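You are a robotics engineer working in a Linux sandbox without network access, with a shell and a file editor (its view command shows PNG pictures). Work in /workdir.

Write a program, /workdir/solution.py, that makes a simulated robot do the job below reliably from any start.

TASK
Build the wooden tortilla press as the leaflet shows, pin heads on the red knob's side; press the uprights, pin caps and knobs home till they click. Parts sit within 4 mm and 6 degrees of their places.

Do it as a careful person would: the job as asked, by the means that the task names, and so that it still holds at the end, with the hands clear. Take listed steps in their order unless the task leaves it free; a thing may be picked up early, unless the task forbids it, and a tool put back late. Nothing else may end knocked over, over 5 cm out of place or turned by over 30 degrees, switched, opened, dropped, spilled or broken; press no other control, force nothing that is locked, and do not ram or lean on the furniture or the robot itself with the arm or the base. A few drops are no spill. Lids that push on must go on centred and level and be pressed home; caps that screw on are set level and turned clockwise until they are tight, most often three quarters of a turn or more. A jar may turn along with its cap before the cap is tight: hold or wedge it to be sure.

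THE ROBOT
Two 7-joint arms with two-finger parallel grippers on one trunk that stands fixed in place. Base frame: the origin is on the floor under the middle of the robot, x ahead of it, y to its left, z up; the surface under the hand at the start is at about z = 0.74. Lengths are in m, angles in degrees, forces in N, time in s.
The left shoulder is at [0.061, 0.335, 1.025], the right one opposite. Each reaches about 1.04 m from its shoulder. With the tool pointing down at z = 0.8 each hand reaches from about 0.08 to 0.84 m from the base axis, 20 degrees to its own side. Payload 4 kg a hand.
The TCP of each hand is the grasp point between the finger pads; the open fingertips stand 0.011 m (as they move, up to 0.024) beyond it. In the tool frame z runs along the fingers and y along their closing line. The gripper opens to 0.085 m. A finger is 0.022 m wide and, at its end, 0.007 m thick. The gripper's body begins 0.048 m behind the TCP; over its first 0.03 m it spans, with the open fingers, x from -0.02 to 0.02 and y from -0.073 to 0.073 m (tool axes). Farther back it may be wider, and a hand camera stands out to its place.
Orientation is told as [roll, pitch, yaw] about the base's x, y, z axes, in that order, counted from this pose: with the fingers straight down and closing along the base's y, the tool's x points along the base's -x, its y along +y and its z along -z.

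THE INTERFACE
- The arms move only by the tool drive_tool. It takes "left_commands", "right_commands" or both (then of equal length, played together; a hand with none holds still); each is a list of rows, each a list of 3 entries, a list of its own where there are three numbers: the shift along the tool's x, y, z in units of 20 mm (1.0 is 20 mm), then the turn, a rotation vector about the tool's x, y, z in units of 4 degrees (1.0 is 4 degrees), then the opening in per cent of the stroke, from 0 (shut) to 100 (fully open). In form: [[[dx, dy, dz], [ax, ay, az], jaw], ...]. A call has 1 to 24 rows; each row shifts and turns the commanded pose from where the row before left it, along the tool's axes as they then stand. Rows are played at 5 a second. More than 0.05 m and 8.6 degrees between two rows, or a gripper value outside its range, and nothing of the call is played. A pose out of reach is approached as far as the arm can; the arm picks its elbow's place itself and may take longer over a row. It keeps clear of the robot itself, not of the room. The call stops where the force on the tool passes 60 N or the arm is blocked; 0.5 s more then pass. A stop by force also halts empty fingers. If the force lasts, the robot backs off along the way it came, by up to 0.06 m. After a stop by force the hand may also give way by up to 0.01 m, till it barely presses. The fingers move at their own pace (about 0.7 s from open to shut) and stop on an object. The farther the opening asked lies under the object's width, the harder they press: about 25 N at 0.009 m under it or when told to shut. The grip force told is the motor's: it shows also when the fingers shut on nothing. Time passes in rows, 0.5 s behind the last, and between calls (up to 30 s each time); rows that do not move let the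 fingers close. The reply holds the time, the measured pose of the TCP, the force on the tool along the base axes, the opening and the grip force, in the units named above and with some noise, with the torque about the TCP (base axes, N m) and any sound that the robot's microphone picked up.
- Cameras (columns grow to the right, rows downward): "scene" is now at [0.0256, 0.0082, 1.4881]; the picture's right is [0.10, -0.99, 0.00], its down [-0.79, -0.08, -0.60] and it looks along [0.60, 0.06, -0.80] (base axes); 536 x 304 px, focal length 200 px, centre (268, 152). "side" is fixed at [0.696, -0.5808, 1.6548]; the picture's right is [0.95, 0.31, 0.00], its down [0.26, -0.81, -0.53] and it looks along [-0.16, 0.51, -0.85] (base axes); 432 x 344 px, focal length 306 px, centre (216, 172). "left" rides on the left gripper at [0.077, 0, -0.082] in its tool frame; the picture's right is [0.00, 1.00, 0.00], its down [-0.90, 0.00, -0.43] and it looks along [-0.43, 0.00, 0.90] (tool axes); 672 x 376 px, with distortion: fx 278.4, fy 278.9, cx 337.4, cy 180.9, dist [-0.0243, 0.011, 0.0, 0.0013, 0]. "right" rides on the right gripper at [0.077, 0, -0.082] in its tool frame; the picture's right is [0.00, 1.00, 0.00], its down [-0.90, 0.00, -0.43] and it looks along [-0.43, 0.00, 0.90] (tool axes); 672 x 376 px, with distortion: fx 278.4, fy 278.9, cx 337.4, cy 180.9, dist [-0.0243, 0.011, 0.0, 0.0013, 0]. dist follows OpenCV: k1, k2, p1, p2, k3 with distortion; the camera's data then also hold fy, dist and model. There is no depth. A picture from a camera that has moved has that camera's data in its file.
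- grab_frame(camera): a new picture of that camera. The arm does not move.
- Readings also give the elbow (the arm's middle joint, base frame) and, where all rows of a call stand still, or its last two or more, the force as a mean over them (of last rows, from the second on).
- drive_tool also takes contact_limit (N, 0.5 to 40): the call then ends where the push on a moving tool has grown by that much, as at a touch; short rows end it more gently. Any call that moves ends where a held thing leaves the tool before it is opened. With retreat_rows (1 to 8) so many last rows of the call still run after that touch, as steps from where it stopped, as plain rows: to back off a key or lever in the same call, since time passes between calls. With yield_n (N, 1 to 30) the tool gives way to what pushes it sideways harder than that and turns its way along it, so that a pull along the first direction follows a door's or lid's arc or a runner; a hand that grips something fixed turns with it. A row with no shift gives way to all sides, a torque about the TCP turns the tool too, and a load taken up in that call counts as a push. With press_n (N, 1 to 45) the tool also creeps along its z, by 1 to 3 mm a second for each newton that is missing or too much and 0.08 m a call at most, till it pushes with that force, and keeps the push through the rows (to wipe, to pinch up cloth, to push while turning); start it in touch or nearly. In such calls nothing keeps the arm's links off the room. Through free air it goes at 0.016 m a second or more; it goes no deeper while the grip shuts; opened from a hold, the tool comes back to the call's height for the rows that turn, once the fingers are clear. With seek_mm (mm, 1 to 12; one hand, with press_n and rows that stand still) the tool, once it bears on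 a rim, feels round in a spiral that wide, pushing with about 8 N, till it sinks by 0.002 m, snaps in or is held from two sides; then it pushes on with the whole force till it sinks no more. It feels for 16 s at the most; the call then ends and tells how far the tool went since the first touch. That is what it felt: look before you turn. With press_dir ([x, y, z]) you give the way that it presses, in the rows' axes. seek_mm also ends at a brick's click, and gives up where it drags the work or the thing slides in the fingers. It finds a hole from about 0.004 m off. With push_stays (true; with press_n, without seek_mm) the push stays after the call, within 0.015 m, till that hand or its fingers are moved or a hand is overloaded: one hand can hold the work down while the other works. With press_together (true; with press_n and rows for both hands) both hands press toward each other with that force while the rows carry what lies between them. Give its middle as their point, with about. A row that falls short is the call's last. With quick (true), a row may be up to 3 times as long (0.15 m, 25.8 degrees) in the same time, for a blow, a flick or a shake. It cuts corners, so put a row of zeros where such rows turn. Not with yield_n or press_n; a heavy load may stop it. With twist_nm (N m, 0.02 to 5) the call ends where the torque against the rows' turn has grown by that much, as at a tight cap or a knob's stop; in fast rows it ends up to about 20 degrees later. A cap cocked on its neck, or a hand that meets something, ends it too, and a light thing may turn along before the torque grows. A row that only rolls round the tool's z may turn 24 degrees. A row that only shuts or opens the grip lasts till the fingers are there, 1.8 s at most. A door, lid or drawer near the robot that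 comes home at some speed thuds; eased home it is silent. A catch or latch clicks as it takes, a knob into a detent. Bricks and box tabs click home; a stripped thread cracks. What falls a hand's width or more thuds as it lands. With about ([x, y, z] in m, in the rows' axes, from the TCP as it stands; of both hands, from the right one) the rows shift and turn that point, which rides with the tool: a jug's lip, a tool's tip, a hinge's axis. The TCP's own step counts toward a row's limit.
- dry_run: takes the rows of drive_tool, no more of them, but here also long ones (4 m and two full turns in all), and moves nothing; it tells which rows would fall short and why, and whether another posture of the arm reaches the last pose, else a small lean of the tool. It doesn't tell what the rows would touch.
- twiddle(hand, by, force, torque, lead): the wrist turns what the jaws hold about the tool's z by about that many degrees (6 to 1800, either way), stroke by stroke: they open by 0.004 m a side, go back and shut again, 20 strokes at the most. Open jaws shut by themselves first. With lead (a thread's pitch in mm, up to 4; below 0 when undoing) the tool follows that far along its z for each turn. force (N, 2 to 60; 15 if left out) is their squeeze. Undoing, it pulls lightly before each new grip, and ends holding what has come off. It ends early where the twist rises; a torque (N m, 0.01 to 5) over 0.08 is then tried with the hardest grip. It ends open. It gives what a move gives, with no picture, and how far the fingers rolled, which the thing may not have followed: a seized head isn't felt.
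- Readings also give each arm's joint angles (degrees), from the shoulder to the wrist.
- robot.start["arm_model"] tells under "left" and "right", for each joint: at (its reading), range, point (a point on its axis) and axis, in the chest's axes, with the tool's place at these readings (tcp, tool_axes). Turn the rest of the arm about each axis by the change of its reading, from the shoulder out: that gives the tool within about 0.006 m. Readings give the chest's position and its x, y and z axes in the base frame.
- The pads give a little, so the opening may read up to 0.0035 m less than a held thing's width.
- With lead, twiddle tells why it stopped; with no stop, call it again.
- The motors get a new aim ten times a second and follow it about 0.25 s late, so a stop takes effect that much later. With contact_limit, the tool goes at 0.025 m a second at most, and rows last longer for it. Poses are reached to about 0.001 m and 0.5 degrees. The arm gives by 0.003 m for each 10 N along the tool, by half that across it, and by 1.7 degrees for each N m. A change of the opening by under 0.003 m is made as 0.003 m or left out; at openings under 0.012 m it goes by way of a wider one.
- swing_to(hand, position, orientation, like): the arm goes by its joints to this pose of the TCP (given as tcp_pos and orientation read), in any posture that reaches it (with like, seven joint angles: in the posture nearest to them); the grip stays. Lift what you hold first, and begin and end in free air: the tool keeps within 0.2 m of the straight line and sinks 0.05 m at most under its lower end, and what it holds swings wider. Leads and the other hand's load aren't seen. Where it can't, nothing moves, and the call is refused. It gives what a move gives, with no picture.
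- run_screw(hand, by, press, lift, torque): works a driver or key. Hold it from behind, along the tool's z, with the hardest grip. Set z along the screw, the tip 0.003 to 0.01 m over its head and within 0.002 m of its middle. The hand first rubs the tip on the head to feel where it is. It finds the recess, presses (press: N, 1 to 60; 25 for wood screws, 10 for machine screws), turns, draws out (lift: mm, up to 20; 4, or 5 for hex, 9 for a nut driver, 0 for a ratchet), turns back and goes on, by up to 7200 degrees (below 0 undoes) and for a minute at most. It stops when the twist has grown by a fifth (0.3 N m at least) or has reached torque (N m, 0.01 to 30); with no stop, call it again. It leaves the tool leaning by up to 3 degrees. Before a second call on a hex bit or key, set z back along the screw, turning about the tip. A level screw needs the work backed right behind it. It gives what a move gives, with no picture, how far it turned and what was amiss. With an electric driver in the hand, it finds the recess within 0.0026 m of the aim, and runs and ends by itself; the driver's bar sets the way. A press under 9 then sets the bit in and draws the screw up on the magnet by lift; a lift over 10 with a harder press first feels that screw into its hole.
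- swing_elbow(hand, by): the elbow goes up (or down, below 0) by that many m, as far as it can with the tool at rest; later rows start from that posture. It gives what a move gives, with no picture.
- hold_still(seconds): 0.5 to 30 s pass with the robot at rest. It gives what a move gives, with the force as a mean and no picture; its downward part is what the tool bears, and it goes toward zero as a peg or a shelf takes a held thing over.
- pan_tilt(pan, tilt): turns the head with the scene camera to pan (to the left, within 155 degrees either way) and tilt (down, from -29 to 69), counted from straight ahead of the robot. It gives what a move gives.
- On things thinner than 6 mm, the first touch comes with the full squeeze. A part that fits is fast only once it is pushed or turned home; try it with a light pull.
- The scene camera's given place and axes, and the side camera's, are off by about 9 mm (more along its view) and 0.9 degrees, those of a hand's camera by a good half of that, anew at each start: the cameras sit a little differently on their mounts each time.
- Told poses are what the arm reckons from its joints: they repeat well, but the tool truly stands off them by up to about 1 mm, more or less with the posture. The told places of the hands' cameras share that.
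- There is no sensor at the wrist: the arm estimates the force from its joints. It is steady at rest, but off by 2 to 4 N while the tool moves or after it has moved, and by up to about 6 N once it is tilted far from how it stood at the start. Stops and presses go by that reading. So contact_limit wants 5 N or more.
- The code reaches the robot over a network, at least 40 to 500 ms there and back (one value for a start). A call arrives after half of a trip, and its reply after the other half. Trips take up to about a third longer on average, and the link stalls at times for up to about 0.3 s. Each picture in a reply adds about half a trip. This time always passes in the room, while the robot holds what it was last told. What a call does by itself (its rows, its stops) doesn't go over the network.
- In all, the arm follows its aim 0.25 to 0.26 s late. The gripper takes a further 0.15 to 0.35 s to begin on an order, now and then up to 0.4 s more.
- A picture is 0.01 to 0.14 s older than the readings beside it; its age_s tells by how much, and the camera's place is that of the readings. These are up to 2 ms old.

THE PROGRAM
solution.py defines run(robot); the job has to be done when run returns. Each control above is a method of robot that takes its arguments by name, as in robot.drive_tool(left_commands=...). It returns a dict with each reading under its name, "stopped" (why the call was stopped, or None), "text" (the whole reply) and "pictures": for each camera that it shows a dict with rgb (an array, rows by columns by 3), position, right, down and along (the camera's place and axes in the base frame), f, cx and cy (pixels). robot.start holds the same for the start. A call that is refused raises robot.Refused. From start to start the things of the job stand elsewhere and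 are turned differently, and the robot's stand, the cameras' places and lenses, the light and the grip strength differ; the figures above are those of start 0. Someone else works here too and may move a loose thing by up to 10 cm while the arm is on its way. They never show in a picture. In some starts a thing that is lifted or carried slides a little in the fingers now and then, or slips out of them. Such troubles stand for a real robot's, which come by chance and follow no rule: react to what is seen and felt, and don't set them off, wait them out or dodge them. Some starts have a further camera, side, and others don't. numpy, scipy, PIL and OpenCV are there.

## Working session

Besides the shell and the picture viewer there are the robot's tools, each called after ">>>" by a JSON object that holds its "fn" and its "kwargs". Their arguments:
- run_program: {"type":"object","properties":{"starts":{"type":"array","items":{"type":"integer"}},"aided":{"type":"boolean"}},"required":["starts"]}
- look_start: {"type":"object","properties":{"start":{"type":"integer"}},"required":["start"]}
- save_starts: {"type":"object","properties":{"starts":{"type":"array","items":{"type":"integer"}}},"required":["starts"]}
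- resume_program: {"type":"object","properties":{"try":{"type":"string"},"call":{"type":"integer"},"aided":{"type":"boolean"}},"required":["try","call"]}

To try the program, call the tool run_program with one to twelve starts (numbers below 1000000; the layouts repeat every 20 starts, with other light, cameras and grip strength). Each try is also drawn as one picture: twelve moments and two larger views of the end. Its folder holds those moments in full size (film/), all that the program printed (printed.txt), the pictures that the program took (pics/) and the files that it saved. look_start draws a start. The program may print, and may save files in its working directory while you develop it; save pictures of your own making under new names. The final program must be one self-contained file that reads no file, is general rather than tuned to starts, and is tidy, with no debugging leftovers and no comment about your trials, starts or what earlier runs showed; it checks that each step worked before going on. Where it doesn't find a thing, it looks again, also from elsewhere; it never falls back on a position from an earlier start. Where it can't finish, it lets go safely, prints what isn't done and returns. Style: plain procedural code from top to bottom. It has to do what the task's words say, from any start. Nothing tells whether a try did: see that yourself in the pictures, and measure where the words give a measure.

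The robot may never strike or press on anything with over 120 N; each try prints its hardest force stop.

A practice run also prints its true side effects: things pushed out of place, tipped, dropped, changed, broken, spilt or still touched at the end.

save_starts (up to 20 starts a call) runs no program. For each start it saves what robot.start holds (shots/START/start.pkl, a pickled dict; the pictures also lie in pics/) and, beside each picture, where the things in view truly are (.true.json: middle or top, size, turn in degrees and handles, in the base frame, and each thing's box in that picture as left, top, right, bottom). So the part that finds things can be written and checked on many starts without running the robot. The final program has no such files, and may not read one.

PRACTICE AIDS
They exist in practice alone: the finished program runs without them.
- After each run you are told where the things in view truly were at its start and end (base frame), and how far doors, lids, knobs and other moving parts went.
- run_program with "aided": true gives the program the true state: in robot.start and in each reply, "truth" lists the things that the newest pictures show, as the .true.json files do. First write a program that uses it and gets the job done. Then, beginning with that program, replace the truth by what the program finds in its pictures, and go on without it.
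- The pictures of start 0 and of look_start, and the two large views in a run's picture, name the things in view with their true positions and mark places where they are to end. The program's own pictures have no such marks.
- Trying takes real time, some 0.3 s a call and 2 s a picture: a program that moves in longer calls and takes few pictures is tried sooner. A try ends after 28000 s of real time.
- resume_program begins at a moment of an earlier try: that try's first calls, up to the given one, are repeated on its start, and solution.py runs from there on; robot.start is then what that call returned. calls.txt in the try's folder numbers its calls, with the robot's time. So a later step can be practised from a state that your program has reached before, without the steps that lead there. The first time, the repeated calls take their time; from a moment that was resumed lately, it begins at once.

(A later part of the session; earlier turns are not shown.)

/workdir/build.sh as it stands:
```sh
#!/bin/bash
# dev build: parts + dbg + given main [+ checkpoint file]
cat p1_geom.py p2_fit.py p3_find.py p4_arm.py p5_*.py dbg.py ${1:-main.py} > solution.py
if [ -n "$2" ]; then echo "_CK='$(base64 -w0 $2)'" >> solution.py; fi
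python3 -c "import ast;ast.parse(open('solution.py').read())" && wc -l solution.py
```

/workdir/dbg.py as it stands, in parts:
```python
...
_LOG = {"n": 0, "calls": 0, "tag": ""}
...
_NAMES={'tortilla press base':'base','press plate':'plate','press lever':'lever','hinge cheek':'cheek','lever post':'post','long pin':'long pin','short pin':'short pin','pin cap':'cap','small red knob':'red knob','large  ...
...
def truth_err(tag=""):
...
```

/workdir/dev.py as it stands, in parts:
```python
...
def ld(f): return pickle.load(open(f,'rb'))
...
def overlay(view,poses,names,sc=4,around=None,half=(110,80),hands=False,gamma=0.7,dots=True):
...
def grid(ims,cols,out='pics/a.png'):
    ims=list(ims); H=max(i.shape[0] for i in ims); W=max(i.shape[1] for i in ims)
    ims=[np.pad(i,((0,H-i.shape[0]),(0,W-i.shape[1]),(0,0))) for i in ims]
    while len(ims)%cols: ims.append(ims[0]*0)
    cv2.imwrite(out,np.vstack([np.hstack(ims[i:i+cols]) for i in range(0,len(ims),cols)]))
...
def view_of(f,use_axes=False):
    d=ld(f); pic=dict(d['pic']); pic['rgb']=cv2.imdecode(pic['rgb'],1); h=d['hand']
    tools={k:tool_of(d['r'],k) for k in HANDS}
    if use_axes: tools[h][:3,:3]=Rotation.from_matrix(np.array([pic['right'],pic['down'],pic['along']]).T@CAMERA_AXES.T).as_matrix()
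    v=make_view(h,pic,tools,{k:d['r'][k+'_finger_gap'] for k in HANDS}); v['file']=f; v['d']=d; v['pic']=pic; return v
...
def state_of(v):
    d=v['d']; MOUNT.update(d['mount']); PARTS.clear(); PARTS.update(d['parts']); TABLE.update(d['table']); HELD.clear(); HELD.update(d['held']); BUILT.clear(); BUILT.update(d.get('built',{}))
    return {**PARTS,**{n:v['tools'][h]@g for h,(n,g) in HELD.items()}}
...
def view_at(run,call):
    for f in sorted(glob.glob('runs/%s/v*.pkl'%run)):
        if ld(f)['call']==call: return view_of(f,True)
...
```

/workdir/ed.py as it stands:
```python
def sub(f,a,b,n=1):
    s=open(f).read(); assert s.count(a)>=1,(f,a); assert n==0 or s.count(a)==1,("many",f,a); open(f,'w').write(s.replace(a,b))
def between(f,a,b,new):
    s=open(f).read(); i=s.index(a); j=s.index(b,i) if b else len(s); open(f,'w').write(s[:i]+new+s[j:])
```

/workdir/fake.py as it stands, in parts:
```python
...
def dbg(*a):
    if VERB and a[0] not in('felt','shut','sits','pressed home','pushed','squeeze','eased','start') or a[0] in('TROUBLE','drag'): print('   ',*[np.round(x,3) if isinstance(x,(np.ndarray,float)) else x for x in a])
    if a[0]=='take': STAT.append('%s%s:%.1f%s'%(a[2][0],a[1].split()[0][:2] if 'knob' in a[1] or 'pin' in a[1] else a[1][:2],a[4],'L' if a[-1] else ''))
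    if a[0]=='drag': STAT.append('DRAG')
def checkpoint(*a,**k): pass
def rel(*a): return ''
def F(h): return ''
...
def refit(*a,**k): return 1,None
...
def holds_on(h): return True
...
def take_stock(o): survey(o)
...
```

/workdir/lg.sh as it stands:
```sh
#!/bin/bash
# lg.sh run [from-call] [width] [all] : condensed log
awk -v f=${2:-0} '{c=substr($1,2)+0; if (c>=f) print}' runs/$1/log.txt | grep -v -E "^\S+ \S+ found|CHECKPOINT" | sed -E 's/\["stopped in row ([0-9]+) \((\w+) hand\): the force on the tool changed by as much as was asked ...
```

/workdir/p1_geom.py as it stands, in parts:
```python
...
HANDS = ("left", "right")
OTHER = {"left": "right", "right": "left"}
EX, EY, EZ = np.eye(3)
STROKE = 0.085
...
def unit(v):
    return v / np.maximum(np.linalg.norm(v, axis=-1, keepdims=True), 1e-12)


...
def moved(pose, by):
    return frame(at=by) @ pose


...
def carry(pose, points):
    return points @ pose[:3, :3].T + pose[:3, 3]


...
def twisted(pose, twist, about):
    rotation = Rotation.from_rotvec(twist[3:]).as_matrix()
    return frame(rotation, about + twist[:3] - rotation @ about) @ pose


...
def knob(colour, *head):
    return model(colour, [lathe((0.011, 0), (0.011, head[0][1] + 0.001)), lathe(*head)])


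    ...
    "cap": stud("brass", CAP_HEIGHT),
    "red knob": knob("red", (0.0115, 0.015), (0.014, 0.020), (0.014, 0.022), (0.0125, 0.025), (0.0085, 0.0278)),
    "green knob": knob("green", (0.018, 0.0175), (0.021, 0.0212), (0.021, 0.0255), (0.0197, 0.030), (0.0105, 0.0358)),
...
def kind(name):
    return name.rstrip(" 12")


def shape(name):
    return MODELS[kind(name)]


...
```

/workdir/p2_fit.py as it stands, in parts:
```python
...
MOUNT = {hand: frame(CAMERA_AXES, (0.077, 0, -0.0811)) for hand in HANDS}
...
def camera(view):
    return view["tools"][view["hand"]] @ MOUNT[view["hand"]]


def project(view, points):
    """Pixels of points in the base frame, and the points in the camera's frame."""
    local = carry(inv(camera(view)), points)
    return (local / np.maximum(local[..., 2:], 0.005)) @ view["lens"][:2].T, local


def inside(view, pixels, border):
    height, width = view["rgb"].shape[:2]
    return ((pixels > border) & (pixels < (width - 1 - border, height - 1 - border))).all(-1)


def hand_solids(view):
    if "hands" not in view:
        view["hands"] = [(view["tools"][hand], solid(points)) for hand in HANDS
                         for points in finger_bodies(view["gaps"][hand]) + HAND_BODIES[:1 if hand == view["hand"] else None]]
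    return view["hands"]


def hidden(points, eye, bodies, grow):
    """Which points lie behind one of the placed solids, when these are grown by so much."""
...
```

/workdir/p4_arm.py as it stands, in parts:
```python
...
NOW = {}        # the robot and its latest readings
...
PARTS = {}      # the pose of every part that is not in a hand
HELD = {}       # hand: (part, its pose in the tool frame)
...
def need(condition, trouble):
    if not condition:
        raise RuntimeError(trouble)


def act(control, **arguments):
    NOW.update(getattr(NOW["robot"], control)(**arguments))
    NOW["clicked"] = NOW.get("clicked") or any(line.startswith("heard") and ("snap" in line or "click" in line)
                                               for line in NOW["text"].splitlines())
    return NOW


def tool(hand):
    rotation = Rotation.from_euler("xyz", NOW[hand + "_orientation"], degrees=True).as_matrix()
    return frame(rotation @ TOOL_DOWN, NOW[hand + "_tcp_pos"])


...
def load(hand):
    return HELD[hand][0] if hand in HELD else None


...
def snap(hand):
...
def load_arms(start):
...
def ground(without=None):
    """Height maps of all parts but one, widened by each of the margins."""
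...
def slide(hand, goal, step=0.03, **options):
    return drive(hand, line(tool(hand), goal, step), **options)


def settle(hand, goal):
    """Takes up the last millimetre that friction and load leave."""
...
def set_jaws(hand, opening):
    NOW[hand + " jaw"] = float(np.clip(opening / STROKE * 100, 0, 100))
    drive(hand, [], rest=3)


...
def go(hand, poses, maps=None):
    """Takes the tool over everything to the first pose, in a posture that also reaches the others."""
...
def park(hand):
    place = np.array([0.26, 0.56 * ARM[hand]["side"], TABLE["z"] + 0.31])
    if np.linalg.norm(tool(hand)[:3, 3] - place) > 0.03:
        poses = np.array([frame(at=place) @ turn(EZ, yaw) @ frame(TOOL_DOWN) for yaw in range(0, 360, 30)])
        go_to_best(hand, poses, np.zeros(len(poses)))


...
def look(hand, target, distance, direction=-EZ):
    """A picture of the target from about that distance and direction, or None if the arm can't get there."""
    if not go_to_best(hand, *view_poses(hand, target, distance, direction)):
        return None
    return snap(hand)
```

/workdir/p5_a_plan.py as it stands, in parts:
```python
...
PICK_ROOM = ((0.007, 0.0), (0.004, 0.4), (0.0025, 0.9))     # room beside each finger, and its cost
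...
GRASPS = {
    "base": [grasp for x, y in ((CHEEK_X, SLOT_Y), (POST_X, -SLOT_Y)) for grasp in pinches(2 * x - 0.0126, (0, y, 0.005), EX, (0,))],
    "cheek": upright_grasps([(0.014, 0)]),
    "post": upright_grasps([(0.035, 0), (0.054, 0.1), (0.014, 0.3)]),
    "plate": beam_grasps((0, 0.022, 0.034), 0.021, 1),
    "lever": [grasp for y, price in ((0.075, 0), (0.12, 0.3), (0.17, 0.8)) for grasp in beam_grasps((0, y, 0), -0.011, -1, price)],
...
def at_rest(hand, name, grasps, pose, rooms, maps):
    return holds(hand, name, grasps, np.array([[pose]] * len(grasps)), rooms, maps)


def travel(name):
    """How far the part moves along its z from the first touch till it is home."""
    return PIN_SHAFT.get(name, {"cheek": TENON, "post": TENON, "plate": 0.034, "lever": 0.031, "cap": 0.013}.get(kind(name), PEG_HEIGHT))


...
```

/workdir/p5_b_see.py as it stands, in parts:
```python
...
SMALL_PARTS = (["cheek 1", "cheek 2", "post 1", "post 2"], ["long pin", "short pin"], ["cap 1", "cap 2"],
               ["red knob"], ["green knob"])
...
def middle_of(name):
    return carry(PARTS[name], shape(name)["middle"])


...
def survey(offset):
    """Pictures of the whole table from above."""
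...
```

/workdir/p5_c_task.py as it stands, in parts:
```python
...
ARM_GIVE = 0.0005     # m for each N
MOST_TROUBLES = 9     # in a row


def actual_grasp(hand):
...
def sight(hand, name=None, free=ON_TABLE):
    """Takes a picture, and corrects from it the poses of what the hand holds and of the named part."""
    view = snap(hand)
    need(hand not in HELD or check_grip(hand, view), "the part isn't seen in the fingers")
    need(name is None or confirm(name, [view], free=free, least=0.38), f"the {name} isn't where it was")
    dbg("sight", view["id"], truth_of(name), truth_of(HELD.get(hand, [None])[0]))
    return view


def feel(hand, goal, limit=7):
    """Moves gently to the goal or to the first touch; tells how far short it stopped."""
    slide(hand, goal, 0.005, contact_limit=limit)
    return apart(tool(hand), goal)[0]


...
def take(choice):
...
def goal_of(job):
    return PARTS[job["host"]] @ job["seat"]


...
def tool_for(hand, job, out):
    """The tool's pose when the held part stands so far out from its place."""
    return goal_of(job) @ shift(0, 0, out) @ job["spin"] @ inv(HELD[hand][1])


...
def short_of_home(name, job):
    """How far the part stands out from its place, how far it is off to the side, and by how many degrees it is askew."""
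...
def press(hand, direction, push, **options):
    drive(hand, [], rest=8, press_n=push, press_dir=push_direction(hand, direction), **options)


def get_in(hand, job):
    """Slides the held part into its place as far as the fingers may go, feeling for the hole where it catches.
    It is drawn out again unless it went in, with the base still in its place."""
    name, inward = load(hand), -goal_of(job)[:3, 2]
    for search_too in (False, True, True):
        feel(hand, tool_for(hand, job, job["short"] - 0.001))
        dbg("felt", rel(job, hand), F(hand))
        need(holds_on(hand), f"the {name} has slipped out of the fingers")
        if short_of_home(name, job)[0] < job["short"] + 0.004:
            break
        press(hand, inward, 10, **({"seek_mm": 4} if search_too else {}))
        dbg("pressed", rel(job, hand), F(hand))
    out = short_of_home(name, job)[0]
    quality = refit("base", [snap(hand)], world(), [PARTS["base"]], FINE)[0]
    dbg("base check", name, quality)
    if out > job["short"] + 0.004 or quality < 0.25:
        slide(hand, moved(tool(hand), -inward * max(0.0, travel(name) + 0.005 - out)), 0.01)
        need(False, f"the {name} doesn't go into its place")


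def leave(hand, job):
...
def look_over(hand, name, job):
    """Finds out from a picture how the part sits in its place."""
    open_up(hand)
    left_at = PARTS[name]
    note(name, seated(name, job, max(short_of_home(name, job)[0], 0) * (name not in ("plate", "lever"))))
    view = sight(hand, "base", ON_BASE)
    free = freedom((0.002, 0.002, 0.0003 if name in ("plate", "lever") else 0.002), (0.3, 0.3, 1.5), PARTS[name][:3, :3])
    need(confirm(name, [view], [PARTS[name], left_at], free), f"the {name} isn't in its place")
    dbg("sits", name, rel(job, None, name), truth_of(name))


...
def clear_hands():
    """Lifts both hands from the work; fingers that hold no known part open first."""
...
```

```bash
cd /workdir && cat > e.py <<'EOF'
from ed import *
sub('p1_geom.py','''knob("red", (0.0115, 0.015), (0.014, 0.020), (0.014, 0.022), (0.0125, 0.025), (0.0085, 0.0278))''','''knob("red", (0.0114, 0.015), (0.0138, 0.020), (0.0137, 0.022), (0.0124, 0.025), (0.0085, 0.0278))''')
f='p5_c_task.py'
sub(f,'free=free, least=0.38)','free=free, least=0.3)')
sub(f,'''[PARTS[name], left_at], free), f"the''','''[PARTS[name], left_at], free, 0.33), f"the''')
sub(f,'''MOST_TROUBLES = 9     # in a row
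''','''MOST_TROUBLES = 9     # in a row
PECKS = 0.0012 * np.array([(0, 0), (1, 0), (-1, 0), (0, 1), (0, -1), (2, 0), (-2, 0), (0, 0)])
''')
between(f,'''def get_in(''','''    quality = refit("base"''','''def get_in(hand, job):
    """Slides the held part into its place as far as the fingers may go. Where it catches on the rim, it is tried
    a little to the sides, first along the camera's line of sight, and at last in a spiral.
    It is drawn out again unless it went in, with the base still in its place."""
    name, inward, aside = load(hand), -goal_of(job)[:3, 2], np.zeros(3)
    across = unit(np.cross(inward, goal_of(job)[:3, 3] - (tool(hand) @ MOUNT[hand])[:3, 3]))
    for attempt, peck in enumerate(PECKS):
        if attempt and short_of_home(name, job)[0] > 0.7 * travel(name):
            aside = peck @ [np.cross(across, inward), across]
            settle(hand, moved(tool_for(hand, job, travel(name) + 0.003), aside))
        feel(hand, moved(tool_for(hand, job, job["short"] - 0.001), aside))
        dbg("felt", rel(job, hand), F(hand))
        need(holds_on(hand), f"the {name} has slipped out of the fingers")
        if short_of_home(name, job)[0] > job["short"] + 0.004:
            press(hand, inward, 10, **({"seek_mm": 4} if attempt == len(PECKS) - 1 else {}))
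            dbg("pressed", rel(job, hand), F(hand))
        out = short_of_home(name, job)[0]
        if out < job["short"] + 0.004:
            break
''')
sub(f,'''        if short_of_home(name, job)[0] > job["short"] + 0.004:
            press(hand''','''        if short_of_home(name, job)[0] >= job["short"] + 0.004:
            press(hand''')
EOF
python3 e.py; cat > main_drop.py <<'EOF'
MOST_TROUBLES = 5
_gb = get_bearings
def get_bearings(o):
    _gb(o)
    rng = np.random.default_rng(int(abs(PARTS["base"][0, 3]) * 1e6))
    names = [rng.choice(c) for c in (["cap 1", "cap 2"], ["long pin", "short pin"], ["red knob", "green knob"], ["cap 1", "cap 2", "post 1", "post 2", "cheek 1", "lever", "plate"])]
    for k, name in enumerate(map(str, names)):
        if name not in PARTS: continue
        maps, grasps = ground(name), GRASPS[kind(name)]
        opts = []
        for hand in HANDS:
            c, stops, op = at_rest(hand, name, grasps, PARTS[name], PICK_ROOM, maps); c = c + rng.uniform(0, 1, len(c)); j = c.argmin()
            opts.append({"cost": c[j], "name": name, "hand": hand, "grasp": grasps[j], "tool": stops[j, 0], "opening": op[j]})
        ch = min(opts, key=lambda c: c["cost"]); hand = ch["hand"]
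        if not np.isfinite(ch["cost"]): continue
        try:
            take(ch)
            for _ in range(6):
                P = tool(hand); a = rng.uniform(0, 6.3); big = name in ("lever", "plate")
                Q = twisted(P, np.array([*rng.uniform(-1, 1, 2) * (0.03 if big else 0.08), rng.uniform(0.02, 0.08), *np.array([np.cos(a), np.sin(a), 0]) * rng.uniform(0, 0.15 if big else 0.9)]), P[:3, 3])
                if Q[2, 2] < -0.4 and go(hand, [Q]): break
            del HELD[hand]; set_jaws(hand, STROKE); dbg("DROPPED", name)
            if k % 2: take_stock(0); truth_err()
        except RuntimeError as e:
            dbg("TROUBLE in sabotage", e); clear_hands(); take_stock(0)
    dbg("missing", [n for g in SMALL_PARTS + (["plate", "lever"],) for n in g if n not in PARTS])
EOF
python3 fake.py 3 | cut -c1-200; ./build.sh main_drop.py
```

```text
START 3     drag cheek 1 [ 0.022 -0.013  0.   ]
    drag post 2 [0.025 0.    0.   ]
The press is built.
  t=618 cpu=29 calls=352 swings=1/0 | lch:0.5 DRAG lch:2.6L lch:0.9 lpl:0.6 rlo:1.7 rca:5.5L rca:3.7 lre:0.2 rpo:0.3 DRAG rpo:1.2 lle:0.5 lsh:1.2 rca:2.7 rgr:0.3
2187 solution.py
```

>>> {"fn": "run_program", "kwargs": {"starts": [7,8,9,10], "aided": true}}

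```text
start 7: the program ran to its end; ended at 937 s after 549 calls; force stops 0; side effects: none; picture: runs/021_start7/film.png
truly, at the start (base frame, m): tortilla press base middle [0.482, 0.013, 0.756], turned -94.0 degrees; long pin middle [0.47, -0.288, 0.802], turned -90.0 degrees; short pin middle [0.47, -0.345, 0.79], turned -90.0 degrees; press plate middle [0.45, 0.342, 0.769], turned -90.0 degrees; press lever middle [0.449, 0.202, 0.765], turned -90.0 degrees; hinge cheek middle [0.613, -0.133, 0.749], turned -172.0 degrees; hinge cheek middle [0.629, -0.207, 0.749], turned -154.0 degrees; lever post middle [0.545, -0.288, 0.798], turned -90.0 degrees; lever post middle [0.6, -0.347, 0.749], turned -83.0 degrees; pin cap middle [0.47, -0.232, 0.776], turned -90.0 degrees; pin cap middle [0.47, -0.175, 0.776], turned -90.0 degrees; small red knob middle [0.405, -0.205, 0.782], turned -90.0 degrees; large green knob middle [0.405, -0.31, 0.786], turned -90.0 degrees; socket block middle [0.475, -0.26, 0.754], turned -90.0 degrees; parts board middle [0.45, 0.307, 0.743], turned -90.0 degrees; leaflet middle [0.823, 0.014, 0.873], turned -89.0 degrees
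truly, at the end (base frame, m): tortilla press base middle [0.483, 0.014, 0.756], turned -94.0 degrees; long pin middle [0.413, -0.09, 0.776], turned 19.0 degrees; short pin middle [0.47, -0.347, 0.79], turned -90.0 degrees; press plate middle [0.505, 0.012, 0.8], turned -95.0 degrees; press lever middle [0.449, 0.202, 0.765], turned -90.0 degrees; hinge cheek middle [0.59, -0.028, 0.782], turned -94.0 degrees; hinge cheek middle [0.595, 0.04, 0.782], turned 86.0 degrees; lever post middle [0.545, -0.289, 0.798], turned -90.0 degrees; lever post middle [0.6, -0.347, 0.749], turned -83.0 degrees; pin cap middle [0.47, -0.235, 0.776], turned -90.0 degrees; pin cap middle [0.514, -0.204, 0.779], turned 176.0 degrees; small red knob middle [0.405, -0.207, 0.782], turned -90.0 degrees; large green knob middle [0.348, -0.189, 0.761], turned -5.0 degrees; mill spindle middle [0.595, 0.598, 0.838], turned -90.0 degrees; crank washer middle [0.595, 0.648, 0.778], turned -90.0 degrees; parts board middle [0.45, 0.307, 0.743], turned -90.0 degrees
Trouble: no long pin is found
Trouble: no long pin is found
Trouble: no long pin is found
Trouble: the fingers missed the long pin
Trouble: no long pin is found
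Not done: long pin, cap, red knob, post, post, lever, short pin, cap, green knob

start 8: the program ran to its end; ended at 1353 s after 1004 calls; force stops 0; side effects: press palm knob on the floor; picture: runs/021_start8/film.png
truly, at the start (base frame, m): tortilla press base middle [0.504, 0.044, 0.756], turned 98.0 degrees; long pin middle [0.516, -0.245, 0.802], turned -94.0 degrees; short pin middle [0.512, -0.302, 0.79], turned -94.0 degrees; press plate middle [0.54, 0.414, 0.769], turned -99.0 degrees; press lever middle [0.491, 0.272, 0.765], turned -88.0 degrees; hinge cheek middle [0.649, -0.208, 0.749], turned -94.0 degrees; hinge cheek middle [0.691, -0.161, 0.749], turned 161.0 degrees; lever post middle [0.69, -0.266, 0.749], turned -171.0 degrees; lever post middle [0.587, -0.307, 0.798], turned -94.0 degrees; pin cap middle [0.52, -0.189, 0.776], turned -94.0 degrees; pin cap middle [0.524, -0.133, 0.776], turned -94.0 degrees; small red knob middle [0.457, -0.158, 0.782], turned -94.0 degrees; large green knob middle [0.45, -0.263, 0.786], turned -94.0 degrees; socket block middle [0.523, -0.218, 0.754], turned -94.0 degrees; parts board middle [0.535, 0.379, 0.743], turned -99.0 degrees
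truly, at the end (base frame, m): tortilla press base middle [0.505, 0.044, 0.756], turned 98.0 degrees; long pin middle [0.395, 0.029, 0.791], turned -172.0 degrees; short pin middle [0.613, 0.061, 0.831], turned 8.0 degrees; press plate middle [0.485, 0.041, 0.795], turned 98.0 degrees; press lever middle [0.496, 0.043, 0.838], turned 98.0 degrees; hinge cheek middle [0.391, 0.062, 0.782], turned 98.0 degrees; hinge cheek middle [0.4, -0.005, 0.782], turned 98.0 degrees; lever post middle [0.61, 0.081, 0.802], turned 98.0 degrees; lever post middle [0.617, 0.037, 0.802], turned -82.0 degrees; pin cap middle [0.403, -0.023, 0.791], turned 8.0 degrees; pin cap middle [0.619, 0.02, 0.831], turned -172.0 degrees; small red knob middle [0.554, 0.109, 0.807], turned -84.0 degrees; large green knob middle [0.211, -0.37, 0.018], turned 84.0 degrees
Trouble: the short pin isn't where it was
Trouble: the short pin didn't slide as it should
Trouble: no green knob is found
Trouble: no green knob is found
Trouble: no green knob is found
Trouble: no green knob is found
Trouble: no green knob is found
Not done: green knob

start 9: the program ran to its end; ended at 1027 s after 643 calls; force stops 0; side effects: press long pin on the floor; picture: runs/021_start9/film.png
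truly, at the start (base frame, m): tortilla press base middle [0.441, 0.138, 0.756], turned -78.0 degrees; long pin middle [0.422, -0.202, 0.802], turned -93.0 degrees; short pin middle [0.419, -0.259, 0.79], turned -93.0 degrees; press plate middle [0.385, 0.443, 0.769], turned -89.0 degrees; press lever middle [0.419, 0.334, 0.765], turned -89.0 degrees; hinge cheek middle [0.561, -0.152, 0.749], turned -97.0 degrees; hinge cheek middle [0.554, -0.214, 0.749], turned 71.0 degrees; lever post middle [0.509, -0.021, 0.749], turned -4.0 degrees; lever post middle [0.494, -0.263, 0.798], turned -93.0 degrees; pin cap middle [0.425, -0.146, 0.776], turned -93.0 degrees; pin cap middle [0.428, -0.089, 0.776], turned -93.0 degrees; small red knob middle [0.362, -0.116, 0.782], turned -93.0 degrees; large green knob middle [0.356, -0.221, 0.786], turned -93.0 degrees; socket block middle [0.429, -0.175, 0.754], turned -93.0 degrees; leaflet middle [0.741, 0.211, 0.873], turned -88.0 degrees; parts board middle [0.418, 0.439, 0.743], turned -89.0 degrees
truly, at the end (base frame, m): tortilla press base middle [0.44, 0.135, 0.756], turned -79.0 degrees; long pin middle [0.286, -0.153, 0.008], turned 105.0 degrees; short pin middle [0.42, -0.259, 0.79], turned -93.0 degrees; press plate middle [0.46, 0.138, 0.795], turned -80.0 degrees; press lever middle [0.405, 0.265, 0.752], turned 5.0 degrees; hinge cheek middle [0.555, 0.122, 0.782], turned -79.0 degrees; hinge cheek middle [0.542, 0.188, 0.782], turned 100.0 degrees; lever post middle [0.509, -0.021, 0.749], turned -4.0 degrees; lever post middle [0.494, -0.263, 0.798], turned -93.0 degrees; pin cap middle [0.425, -0.146, 0.776], turned -93.0 degrees; pin cap middle [0.35, -0.167, 0.776], turned -86.0 degrees; small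 red knob middle [0.362, -0.116, 0.782], turned -93.0 degrees; large green knob middle [0.386, -0.281, 0.786], turned -98.0 degrees; parts board middle [0.418, 0.439, 0.743], turned -89.0 degrees; mill spindle middle [0.545, 0.698, 0.838], turned -90.0 degrees; spindle block middle [0.545, 0.72, 0.758], turned -90.0 degrees
Trouble: the cheek 1 isn't fully in its place
Trouble: the cheek 2 has slipped out of the fingers
Trouble: the long pin didn't slide as it should
Trouble: no long pin is found
Trouble: the long pin isn't where it was
Trouble: no long pin is found
Trouble: the long pin isn't where it was
Not done: long pin, cap, red knob, post, post, lever, short pin, cap, green knob

start 10: the program ran to its end; ended at 1494 s after 916 calls; force stops 0; side effects: none; picture: runs/021_start10/film.png
truly, at the start (base frame, m): tortilla press base middle [0.535, 0.02, 0.756], turned -90.0 degrees; long pin middle [0.52, -0.288, 0.802], turned -90.0 degrees; short pin middle [0.52, -0.345, 0.79], turned -90.0 degrees; press plate middle [0.442, 0.362, 0.769], turned 55.0 degrees; press lever middle [0.496, 0.164, 0.762], turned -80.0 degrees; hinge cheek middle [0.646, -0.104, 0.749], turned 160.0 degrees; hinge cheek middle [0.694, -0.232, 0.749], turned -128.0 degrees; lever post middle [0.661, -0.317, 0.749], turned 93.0 degrees; lever post middle [0.595, -0.345, 0.798], turned -90.0 degrees; pin cap middle [0.52, -0.232, 0.776], turned -90.0 degrees; pin cap middle [0.52, -0.175, 0.776], turned -90.0 degrees; small red knob middle [0.455, -0.205, 0.782], turned -90.0 degrees; large green knob middle [0.455, -0.31, 0.786], turned -90.0 degrees; socket block middle [0.525, -0.26, 0.754], turned -90.0 degrees; parts board middle [0.523,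 0.334, 0.743], turned -91.0 degrees; leaflet middle [0.854, 0.113, 0.873], turned -78.0 degrees
truly, at the end (base frame, m): tortilla press base middle [0.535, 0.021, 0.756], turned -90.0 degrees; long pin middle [0.646, 0.019, 0.792], turned -177.0 degrees; short pin middle [0.471, -0.405, 0.748], turned -75.0 degrees; press plate middle [0.556, 0.022, 0.795], turned -90.0 degrees; press lever middle [0.546, 0.022, 0.838], turned -90.0 degrees; hinge cheek middle [0.645, 0.055, 0.782], turned 90.0 degrees; hinge cheek middle [0.645, -0.013, 0.782], turned 90.0 degrees; lever post middle [0.425, 0.043, 0.802], turned 91.0 degrees; lever post middle [0.425, -0.001, 0.802], turned 90.0 degrees; pin cap middle [0.526, -0.193, 0.779], turned 16.0 degrees; pin cap middle [0.646, 0.072, 0.792], turned 8.0 degrees; small red knob middle [0.478, -0.035, 0.807], turned -177.0 degrees; large green knob middle [0.455, -0.31, 0.786], turned -90.0 degrees; mill spindle middle [0.645, 0.598, 0.838], turned -90.0 degrees
Trouble: the cheek 2 has slipped out of the fingers
Trouble: the part isn't seen in the fingers
Trouble: the cap 2 isn't where it was
Trouble: no hand can get to the short pin
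Trouble: no hand can get to the short pin
Trouble: no hand can get to the short pin
Trouble: no hand can get to the short pin
Trouble: no hand can get to the short pin
Not done: short pin, cap, green knob
```

```bash
cd /workdir && for s in 7 9 10 8; do echo == $s; ./lg.sh 021_start$s 0 250 | grep -E "DROPPED|missing|TROUBLE|drag|take (long|short|cap|red|green)" | cut -c1-110 | head -22; done; cat > t32.py <<'EOF'
exec(open('dev.py').read())
def crop_at(run,call,pt,half=(75,55),sc=3,names=(),n=1):
    vs=[view_of(f,True) for f in sorted(glob.glob('runs/%s/v*.pkl'%run)) if call[0]<=ld(f)['call']<=call[1]]; out=[]
    for v in vs:
        W=state_of(v); px,l=project(v,np.array([pt],float))
        if inside(v,px,30)[0] and not hidden(np.array([pt],float),camera(v)[:3,3],hand_solids(v),0.005)[0]: out.append((np.linalg.norm(l),overlay(v,W,[x for x in names if x in W],sc=sc,around=pt,half=half)))
    return [o[1] for o in sorted(out,key=lambda o:o[0])[:n]]
EOF
```

```text
== 7
[68 118s/33] take cap 2 left cost 0.0731 lean 15 15 open 0.036 False
[87 161s/34] DROPPED cap 2
[87 161s/34] take long pin right cost 0.1482 lean 15 15 open 0.036 False
[109 199s/35] DROPPED long pin
[139 240s/41] take green knob right cost 0.2194 lean 15 15 open 0.056 False
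[158 275s/41] DROPPED green knob
[175 305s/42] DROPPED cheek 1
[206 351s/49] missing ['long pin']
[372 646s/77] TROUBLE no long pin is found
[403 699s/83] TROUBLE no long pin is found
[433 745s/88] TROUBLE no long pin is found
[503 857s/98] take long pin right cost 1.5729 lean 52 52 open 0.036 False
[516 882s/99] TROUBLE the fingers missed the long pin
[547 926s/107] TROUBLE no long pin is found
== 9
[71 132s/33] take cap 1 left cost 0.1378 lean 30 30 open 0.036 False
[90 173s/34] DROPPED cap 1
[90 173s/34] take long pin left cost 0.0544 lean 38 38 open 0.036 False
[109 199s/35] DROPPED long pin
[137 235s/41] take green knob right cost 0.3578 lean 15 15 open 0.056 False
[156 268s/42] DROPPED green knob
[176 296s/43] DROPPED lever
[206 336s/53] missing []
[206 336s/54] drag cheek 1 [0.0217 -0.0125 0. ]
[296 495s/62] TROUBLE the cheek 1 isn't fully in its place
[342 567s/70] drag cheek 2 [0.039 -0.0225 0. ]
[378 625s/75] TROUBLE the cheek 2 has slipped out of the fingers
[493 801s/87] drag long pin [-0.0259 -0.0966 0. ]
[507 827s/88] TROUBLE the long pin didn't slide as it should
[536 863s/92] TROUBLE no long pin is found
[566 904s/96] take long pin right cost 1.5767 lean 52 34 open 0.036 False
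[571 916s/96] TROUBLE the long pin isn't where it was
[603 960s/101] TROUBLE no long pin is found
[635 1008s/105] take long pin right cost 2.2882 lean 75 11 open 0.036 False
[640 1019s/106] TROUBLE the long pin isn't where it was
== 10
[70 124s/34] take cap 2 left cost 0.2646 lean 38 38 open 0.036 False
[75 145s/35] TROUBLE in sabotage the cap 2 isn't where it was
[104 186s/39] take short pin right cost 0.2801 lean 15 15 open 0.036 False
[120 212s/40] DROPPED short pin
[150 251s/46] take red knob right cost 0.2595 lean 15 15 open 0.042 False
[169 290s/48] DROPPED red knob
[185 314s/49] DROPPED cheek 1
[215 354s/56] missing ['red knob']
[251 415s/60] drag cheek 2 [0.0125 -0.0217 0. ]
[287 475s/65] TROUBLE the cheek 2 has slipped out of the fingers
[401 660s/79] take long pin right cost 1.4347 lean 60 60 open 0.036 False
[458 747s/84] take cap 2 left cost 3.1163 lean 45 45 open 0.036 False
[475 778s/86] TROUBLE the part isn't seen in the fingers
[495 814s/91] TROUBLE the cap 2 isn't where it was
[541 885s/102] take cap 1 left cost 3.5405 lean 38 38 open 0.036 False
[601 988s/106] take red knob right cost 0.4722 lean 60 22 open 0.042 False
[789 1291s/125] drag short pin [-0.07 0.1212 0. ]
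[789 1291s/125] TROUBLE no hand can get to the short pin
[820 1336s/129] drag short pin [-0.07 0.1212 0. ]
[820 1336s/129] TROUBLE no hand can get to the short pin
[854 1396s/138] drag short pin [-0.07 0.1212 0. ]
[854 1396s/138] TROUBLE no hand can get to the short pin
== 8
[68 103s/31] take cap 2 left cost 0.0986 lean 0 0 open 0.036 False
[87 141s/32] DROPPED cap 2
[87 141s/32] take short pin right cost 0.2241 lean 0 0 open 0.036 False
[108 171s/33] DROPPED short pin
[138 202s/37] take green knob right cost 0.4084 lean 30 30 open 0.056 False
[157 230s/39] DROPPED green knob
[157 230s/39] take cap 2 right cost 0.2553 lean 90 0 open 0.036 False
[176 255s/40] DROPPED cap 2
[206 288s/43] missing ['green knob']
[267 363s/49] drag cheek 2 [0.039 0.0225 0. ]
[384 515s/61] take long pin right cost 1.6127 lean 60 60 open 0.036 False
[442 590s/66] take cap 2 right cost 3.7108 lean 90 0 open 0.036 False
[495 657s/71] take red knob left cost 0.2092 lean 30 30 open 0.042 False
[679 920s/92] take short pin left cost 1.2671 lean 38 38 open 0.036 False
[684 928s/93] TROUBLE the short pin isn't where it was
[713 963s/98] drag short pin [-0.0181 -0.0676 0. ]
[731 1001s/99] TROUBLE the short pin didn't slide as it should
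[760 1033s/103] take short pin right cost 1.7549 lean 75 10 open 0.036 False
[821 1120s/109] take cap 1 right cost 2.919 lean 30 30 open 0.036 False
[878 1195s/114] TROUBLE no green knob is found
[910 1234s/117] TROUBLE no green knob is found
[942 1275s/120] TROUBLE no green knob is found
```

```bash
cd /workdir && cat > t33.py <<'EOF'
exec(open('t32.py').read())
N=['long pin','short pin','red knob','green knob','cap 1','cap 2']
ims=crop_at('021_start7',(175,206),[0.413,-0.09,0.776],names=N,n=2)
v=view_at('021_start9',507); W=state_of(v); c=carry(W['long pin'],shape('long pin')['middle'])
pt=ld('runs/021_start9/'+sorted(f.split('/')[-1] for f in glob.glob('runs/021_start9/v*.pkl') if ld(f)['call']<=493)[-1])['parts']['long pin']
ims+=crop_at('021_start9',(378,420),carry(pt,shape('long pin')['middle']),names=N)
ims+=crop_at('021_start10',(790,820),[0.471,-0.405,0.748],names=N)
for r,c in (('021_start10',475),('021_start10',495),('021_start8',684),('021_start8',731),('021_start10',75)):
    v=view_at(r,c); W=state_of(v); n={475:'cap 2',495:'cap 2',75:'cap 2'}.get(c,'short pin'); print(c,[ (t['centre'],t['tilt']) for t in v['d']['r']['truth'] if NAMES.get(t['name'])==kind(n)],carry(W[n],shape(n)['middle']),W[n][:3,2])
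    ims.append(overlay(v,W,[n],sc=1.5,around=carry(W[n],shape(n)['middle']),half=(150,110)))
grid(ims,3)
EOF
python3 t33.py
```

```text
475 [([0.457, -0.26, 0.826], 1), ([0.52, -0.174, 0.776], 0)] [ 0.4571 -0.2602  0.8253] [ 0.0016 -0.0009  1.    ]
495 [([0.526, -0.193, 0.779], 90), ([0.52, -0.175, 0.776], 0)] [ 0.525 -0.185  0.776] [-0.  0.  1.]
684 [([0.531, -0.377, 0.748], 95)] [ 0.5161 -0.2454  0.7909] [-0. -0.  1.]
731 [([0.531, -0.377, 0.748], 95)] [ 0.7638 -0.1143  0.7484] [ 0.1272 -0.9882  0.0853]
75 [([0.457, -0.26, 0.776], 0), ([0.52, -0.175, 0.776], 0)] [ 0.5209 -0.2318  0.776 ] [0. 0. 1.]
```

View /workdir/pics/a.png

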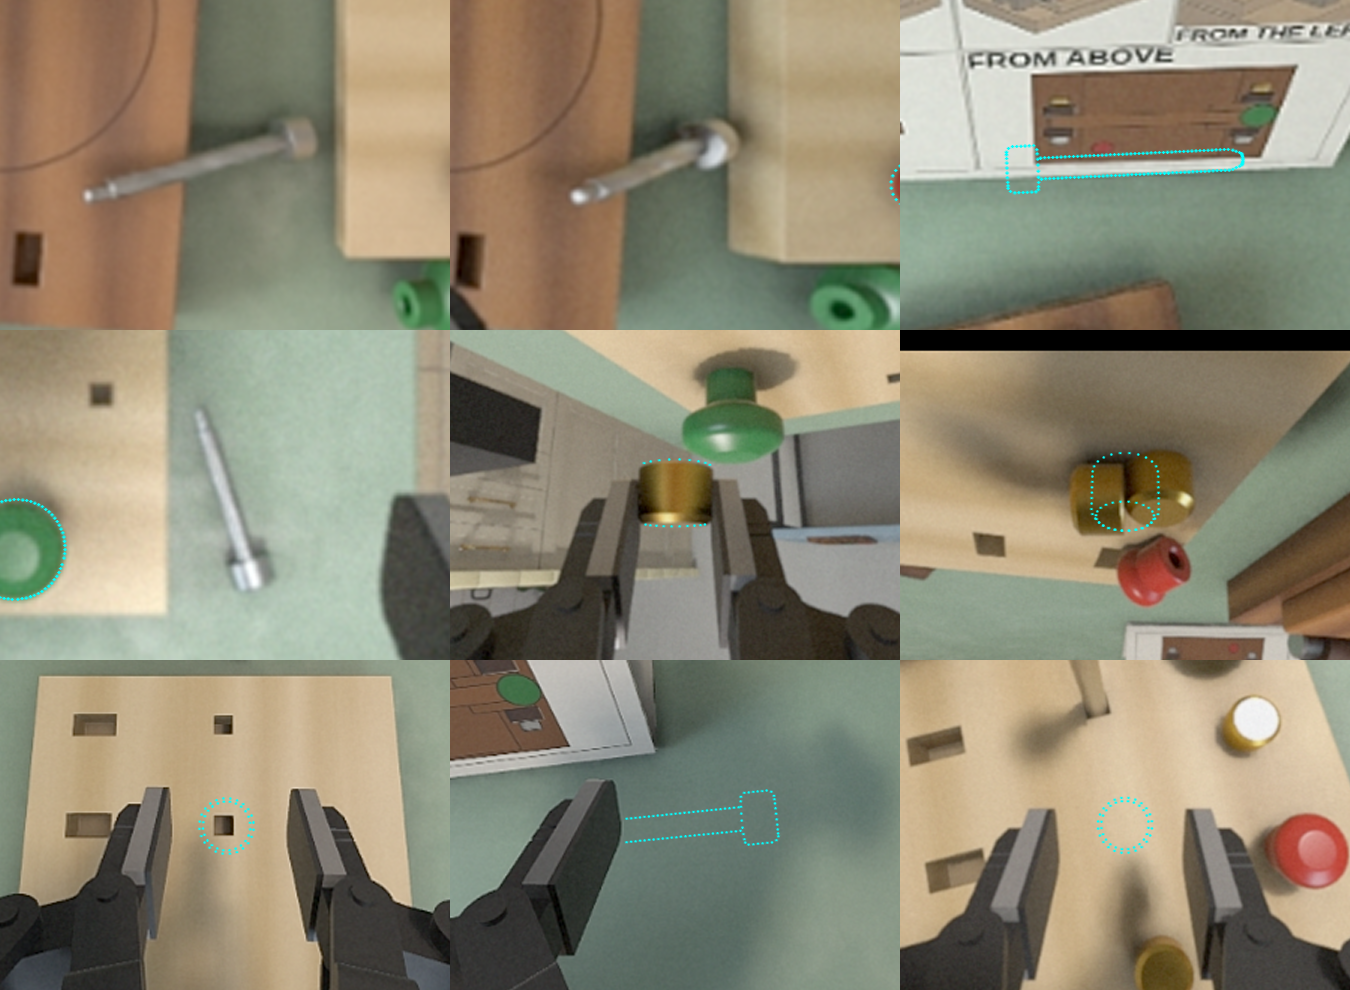

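```bash
cd /workdir && grep -h -B1 "held thing left" runs/0{18,20,21}*/log.txt | cut -c1-110; cat > main_data.py <<'EOF'
def run(robot):
    NOW.update(robot.start, robot=robot); load_arms(robot.start)
    get_bearings(0); checkpoint("start")
    rng = np.random.default_rng(int(abs(PARTS["base"][0, 3]) * 1e6))
    names = list(rng.permutation(["cap 1", "cap 2", "long pin", "short pin", "red knob", "green knob", "post 1", "post 2"]))[:7] + [rng.choice(["lever", "plate"])]
    seen = {}
    for k, name in enumerate(map(str, names)):
        if name not in PARTS: continue
        maps, grasps = ground(name), GRASPS[kind(name)]
        opts = []
        for hand in HANDS:
            c, stops, op = at_rest(hand, name, grasps, PARTS[name], PICK_ROOM, maps); c = c + rng.uniform(0, 1, len(c)); j = c.argmin()
            opts.append({"cost": c[j], "name": name, "hand": hand, "grasp": grasps[j], "tool": stops[j, 0], "opening": op[j]})
        ch = min(opts, key=lambda c: c["cost"]); hand = ch["hand"]
        if not np.isfinite(ch["cost"]): continue
        try:
            take(ch)
            P = tool(hand); to = PARTS["base"][:3, 3] + rng.uniform(-0.1, 0.1, 3) - P[:3, 3]; to[2] = 0; a = rng.uniform(0, 6.3)
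            Q = twisted(P, np.array([*(to * rng.uniform(0, 0.6) + EZ * rng.uniform(0.0, 0.06)), *np.array([np.cos(a), np.sin(a), 0]) * rng.uniform(0, 0.1 if k == 7 else 0.4)]), P[:3, 3])
            go(hand, [Q])
            before = [t for t in (snap(hand), NOW["truth"])[1]]
            del HELD[hand]; NOW[hand + " jaw"] = 100.0; slide(hand, moved(tool(hand), unit(to) * 0.03 + 0.05 * EZ), 0.015); act("hold_still", seconds=2)
            dbg("DROPPED", name); _LOG["tag"] = "_%d_%s_s" % (k, name.replace(" ", ""))
            T = {}
            for v in survey(0.0):
                for t in _pk.load(open("v%03d_%s%s.pkl" % (v["id"], v["hand"], _LOG["tag"]), "rb"))["r"]["truth"]:
                    if _NAMES.get(t["name"]) == kind(name) and t["centre"][2] > 0.7: T[tuple(np.round(t["centre"], 2))] = np.array(t["centre"])
            known = [middle_of(n) for n in PARTS if kind(n) == kind(name)] + [c for n, c in seen.items() if kind(n) == kind(name)]
            C = [c for c in T.values() if min([np.linalg.norm(c - q) for q in known], default=1) > 0.008]
            _LOG["tag"] = "_%d_%s_c" % (k, name.replace(" ", ""))
            if C:
                seen[name] = C[0]; h = "left" if C[0][1] > 0 else "right"; park(OTHER[h]); dbg("AT", name, C[0])
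                for x, y in ((0.7, 0), (-0.2, 0.6), (-0.2, -0.6)): look(h, C[0], 0.2 + 0.12 * (k == 7), unit(np.array([x, y, -1.0])))
            _LOG["tag"] = ""
        except RuntimeError as e:
            dbg("TROUBLE in sabotage", e); clear_hands(); _LOG["tag"] = ""
            for h in list(HELD): del HELD[h]; set_jaws(h, STROKE)
            PARTS.pop(name, None)
EOF
./build.sh main_data.py
```

```text
[270 436s/69] bring long pin 0.8226 0.03 46
[272 438s/69]    drive_tool {} ['stopped in row 4 (left hand): the held thing left the tool; the commanded pos
--
[564 847s/74] shut 0.0241 39.9 [ 1.6 -1.1 -1.6]
[565 848s/74]    drive_tool {} ['stopped in row 3 (left hand): the held thing left the tool; the commanded pos
--
[281 463s/64] sight 48  cheek 2 err [ 0.5 -0.5 -0.7] tilt 89/90
[283 469s/65]    drive_tool {} ['stopped in row 22 (right hand): the held thing left the tool; the commanded p
--
[374 620s/75] sight 53  cheek 2 err [-0.4  0.2  0.1] tilt 90/90
[376 624s/75]    drive_tool {} ['stopped in row 11 (right hand): the held thing left the tool; the commanded p
2199 solution.py
```

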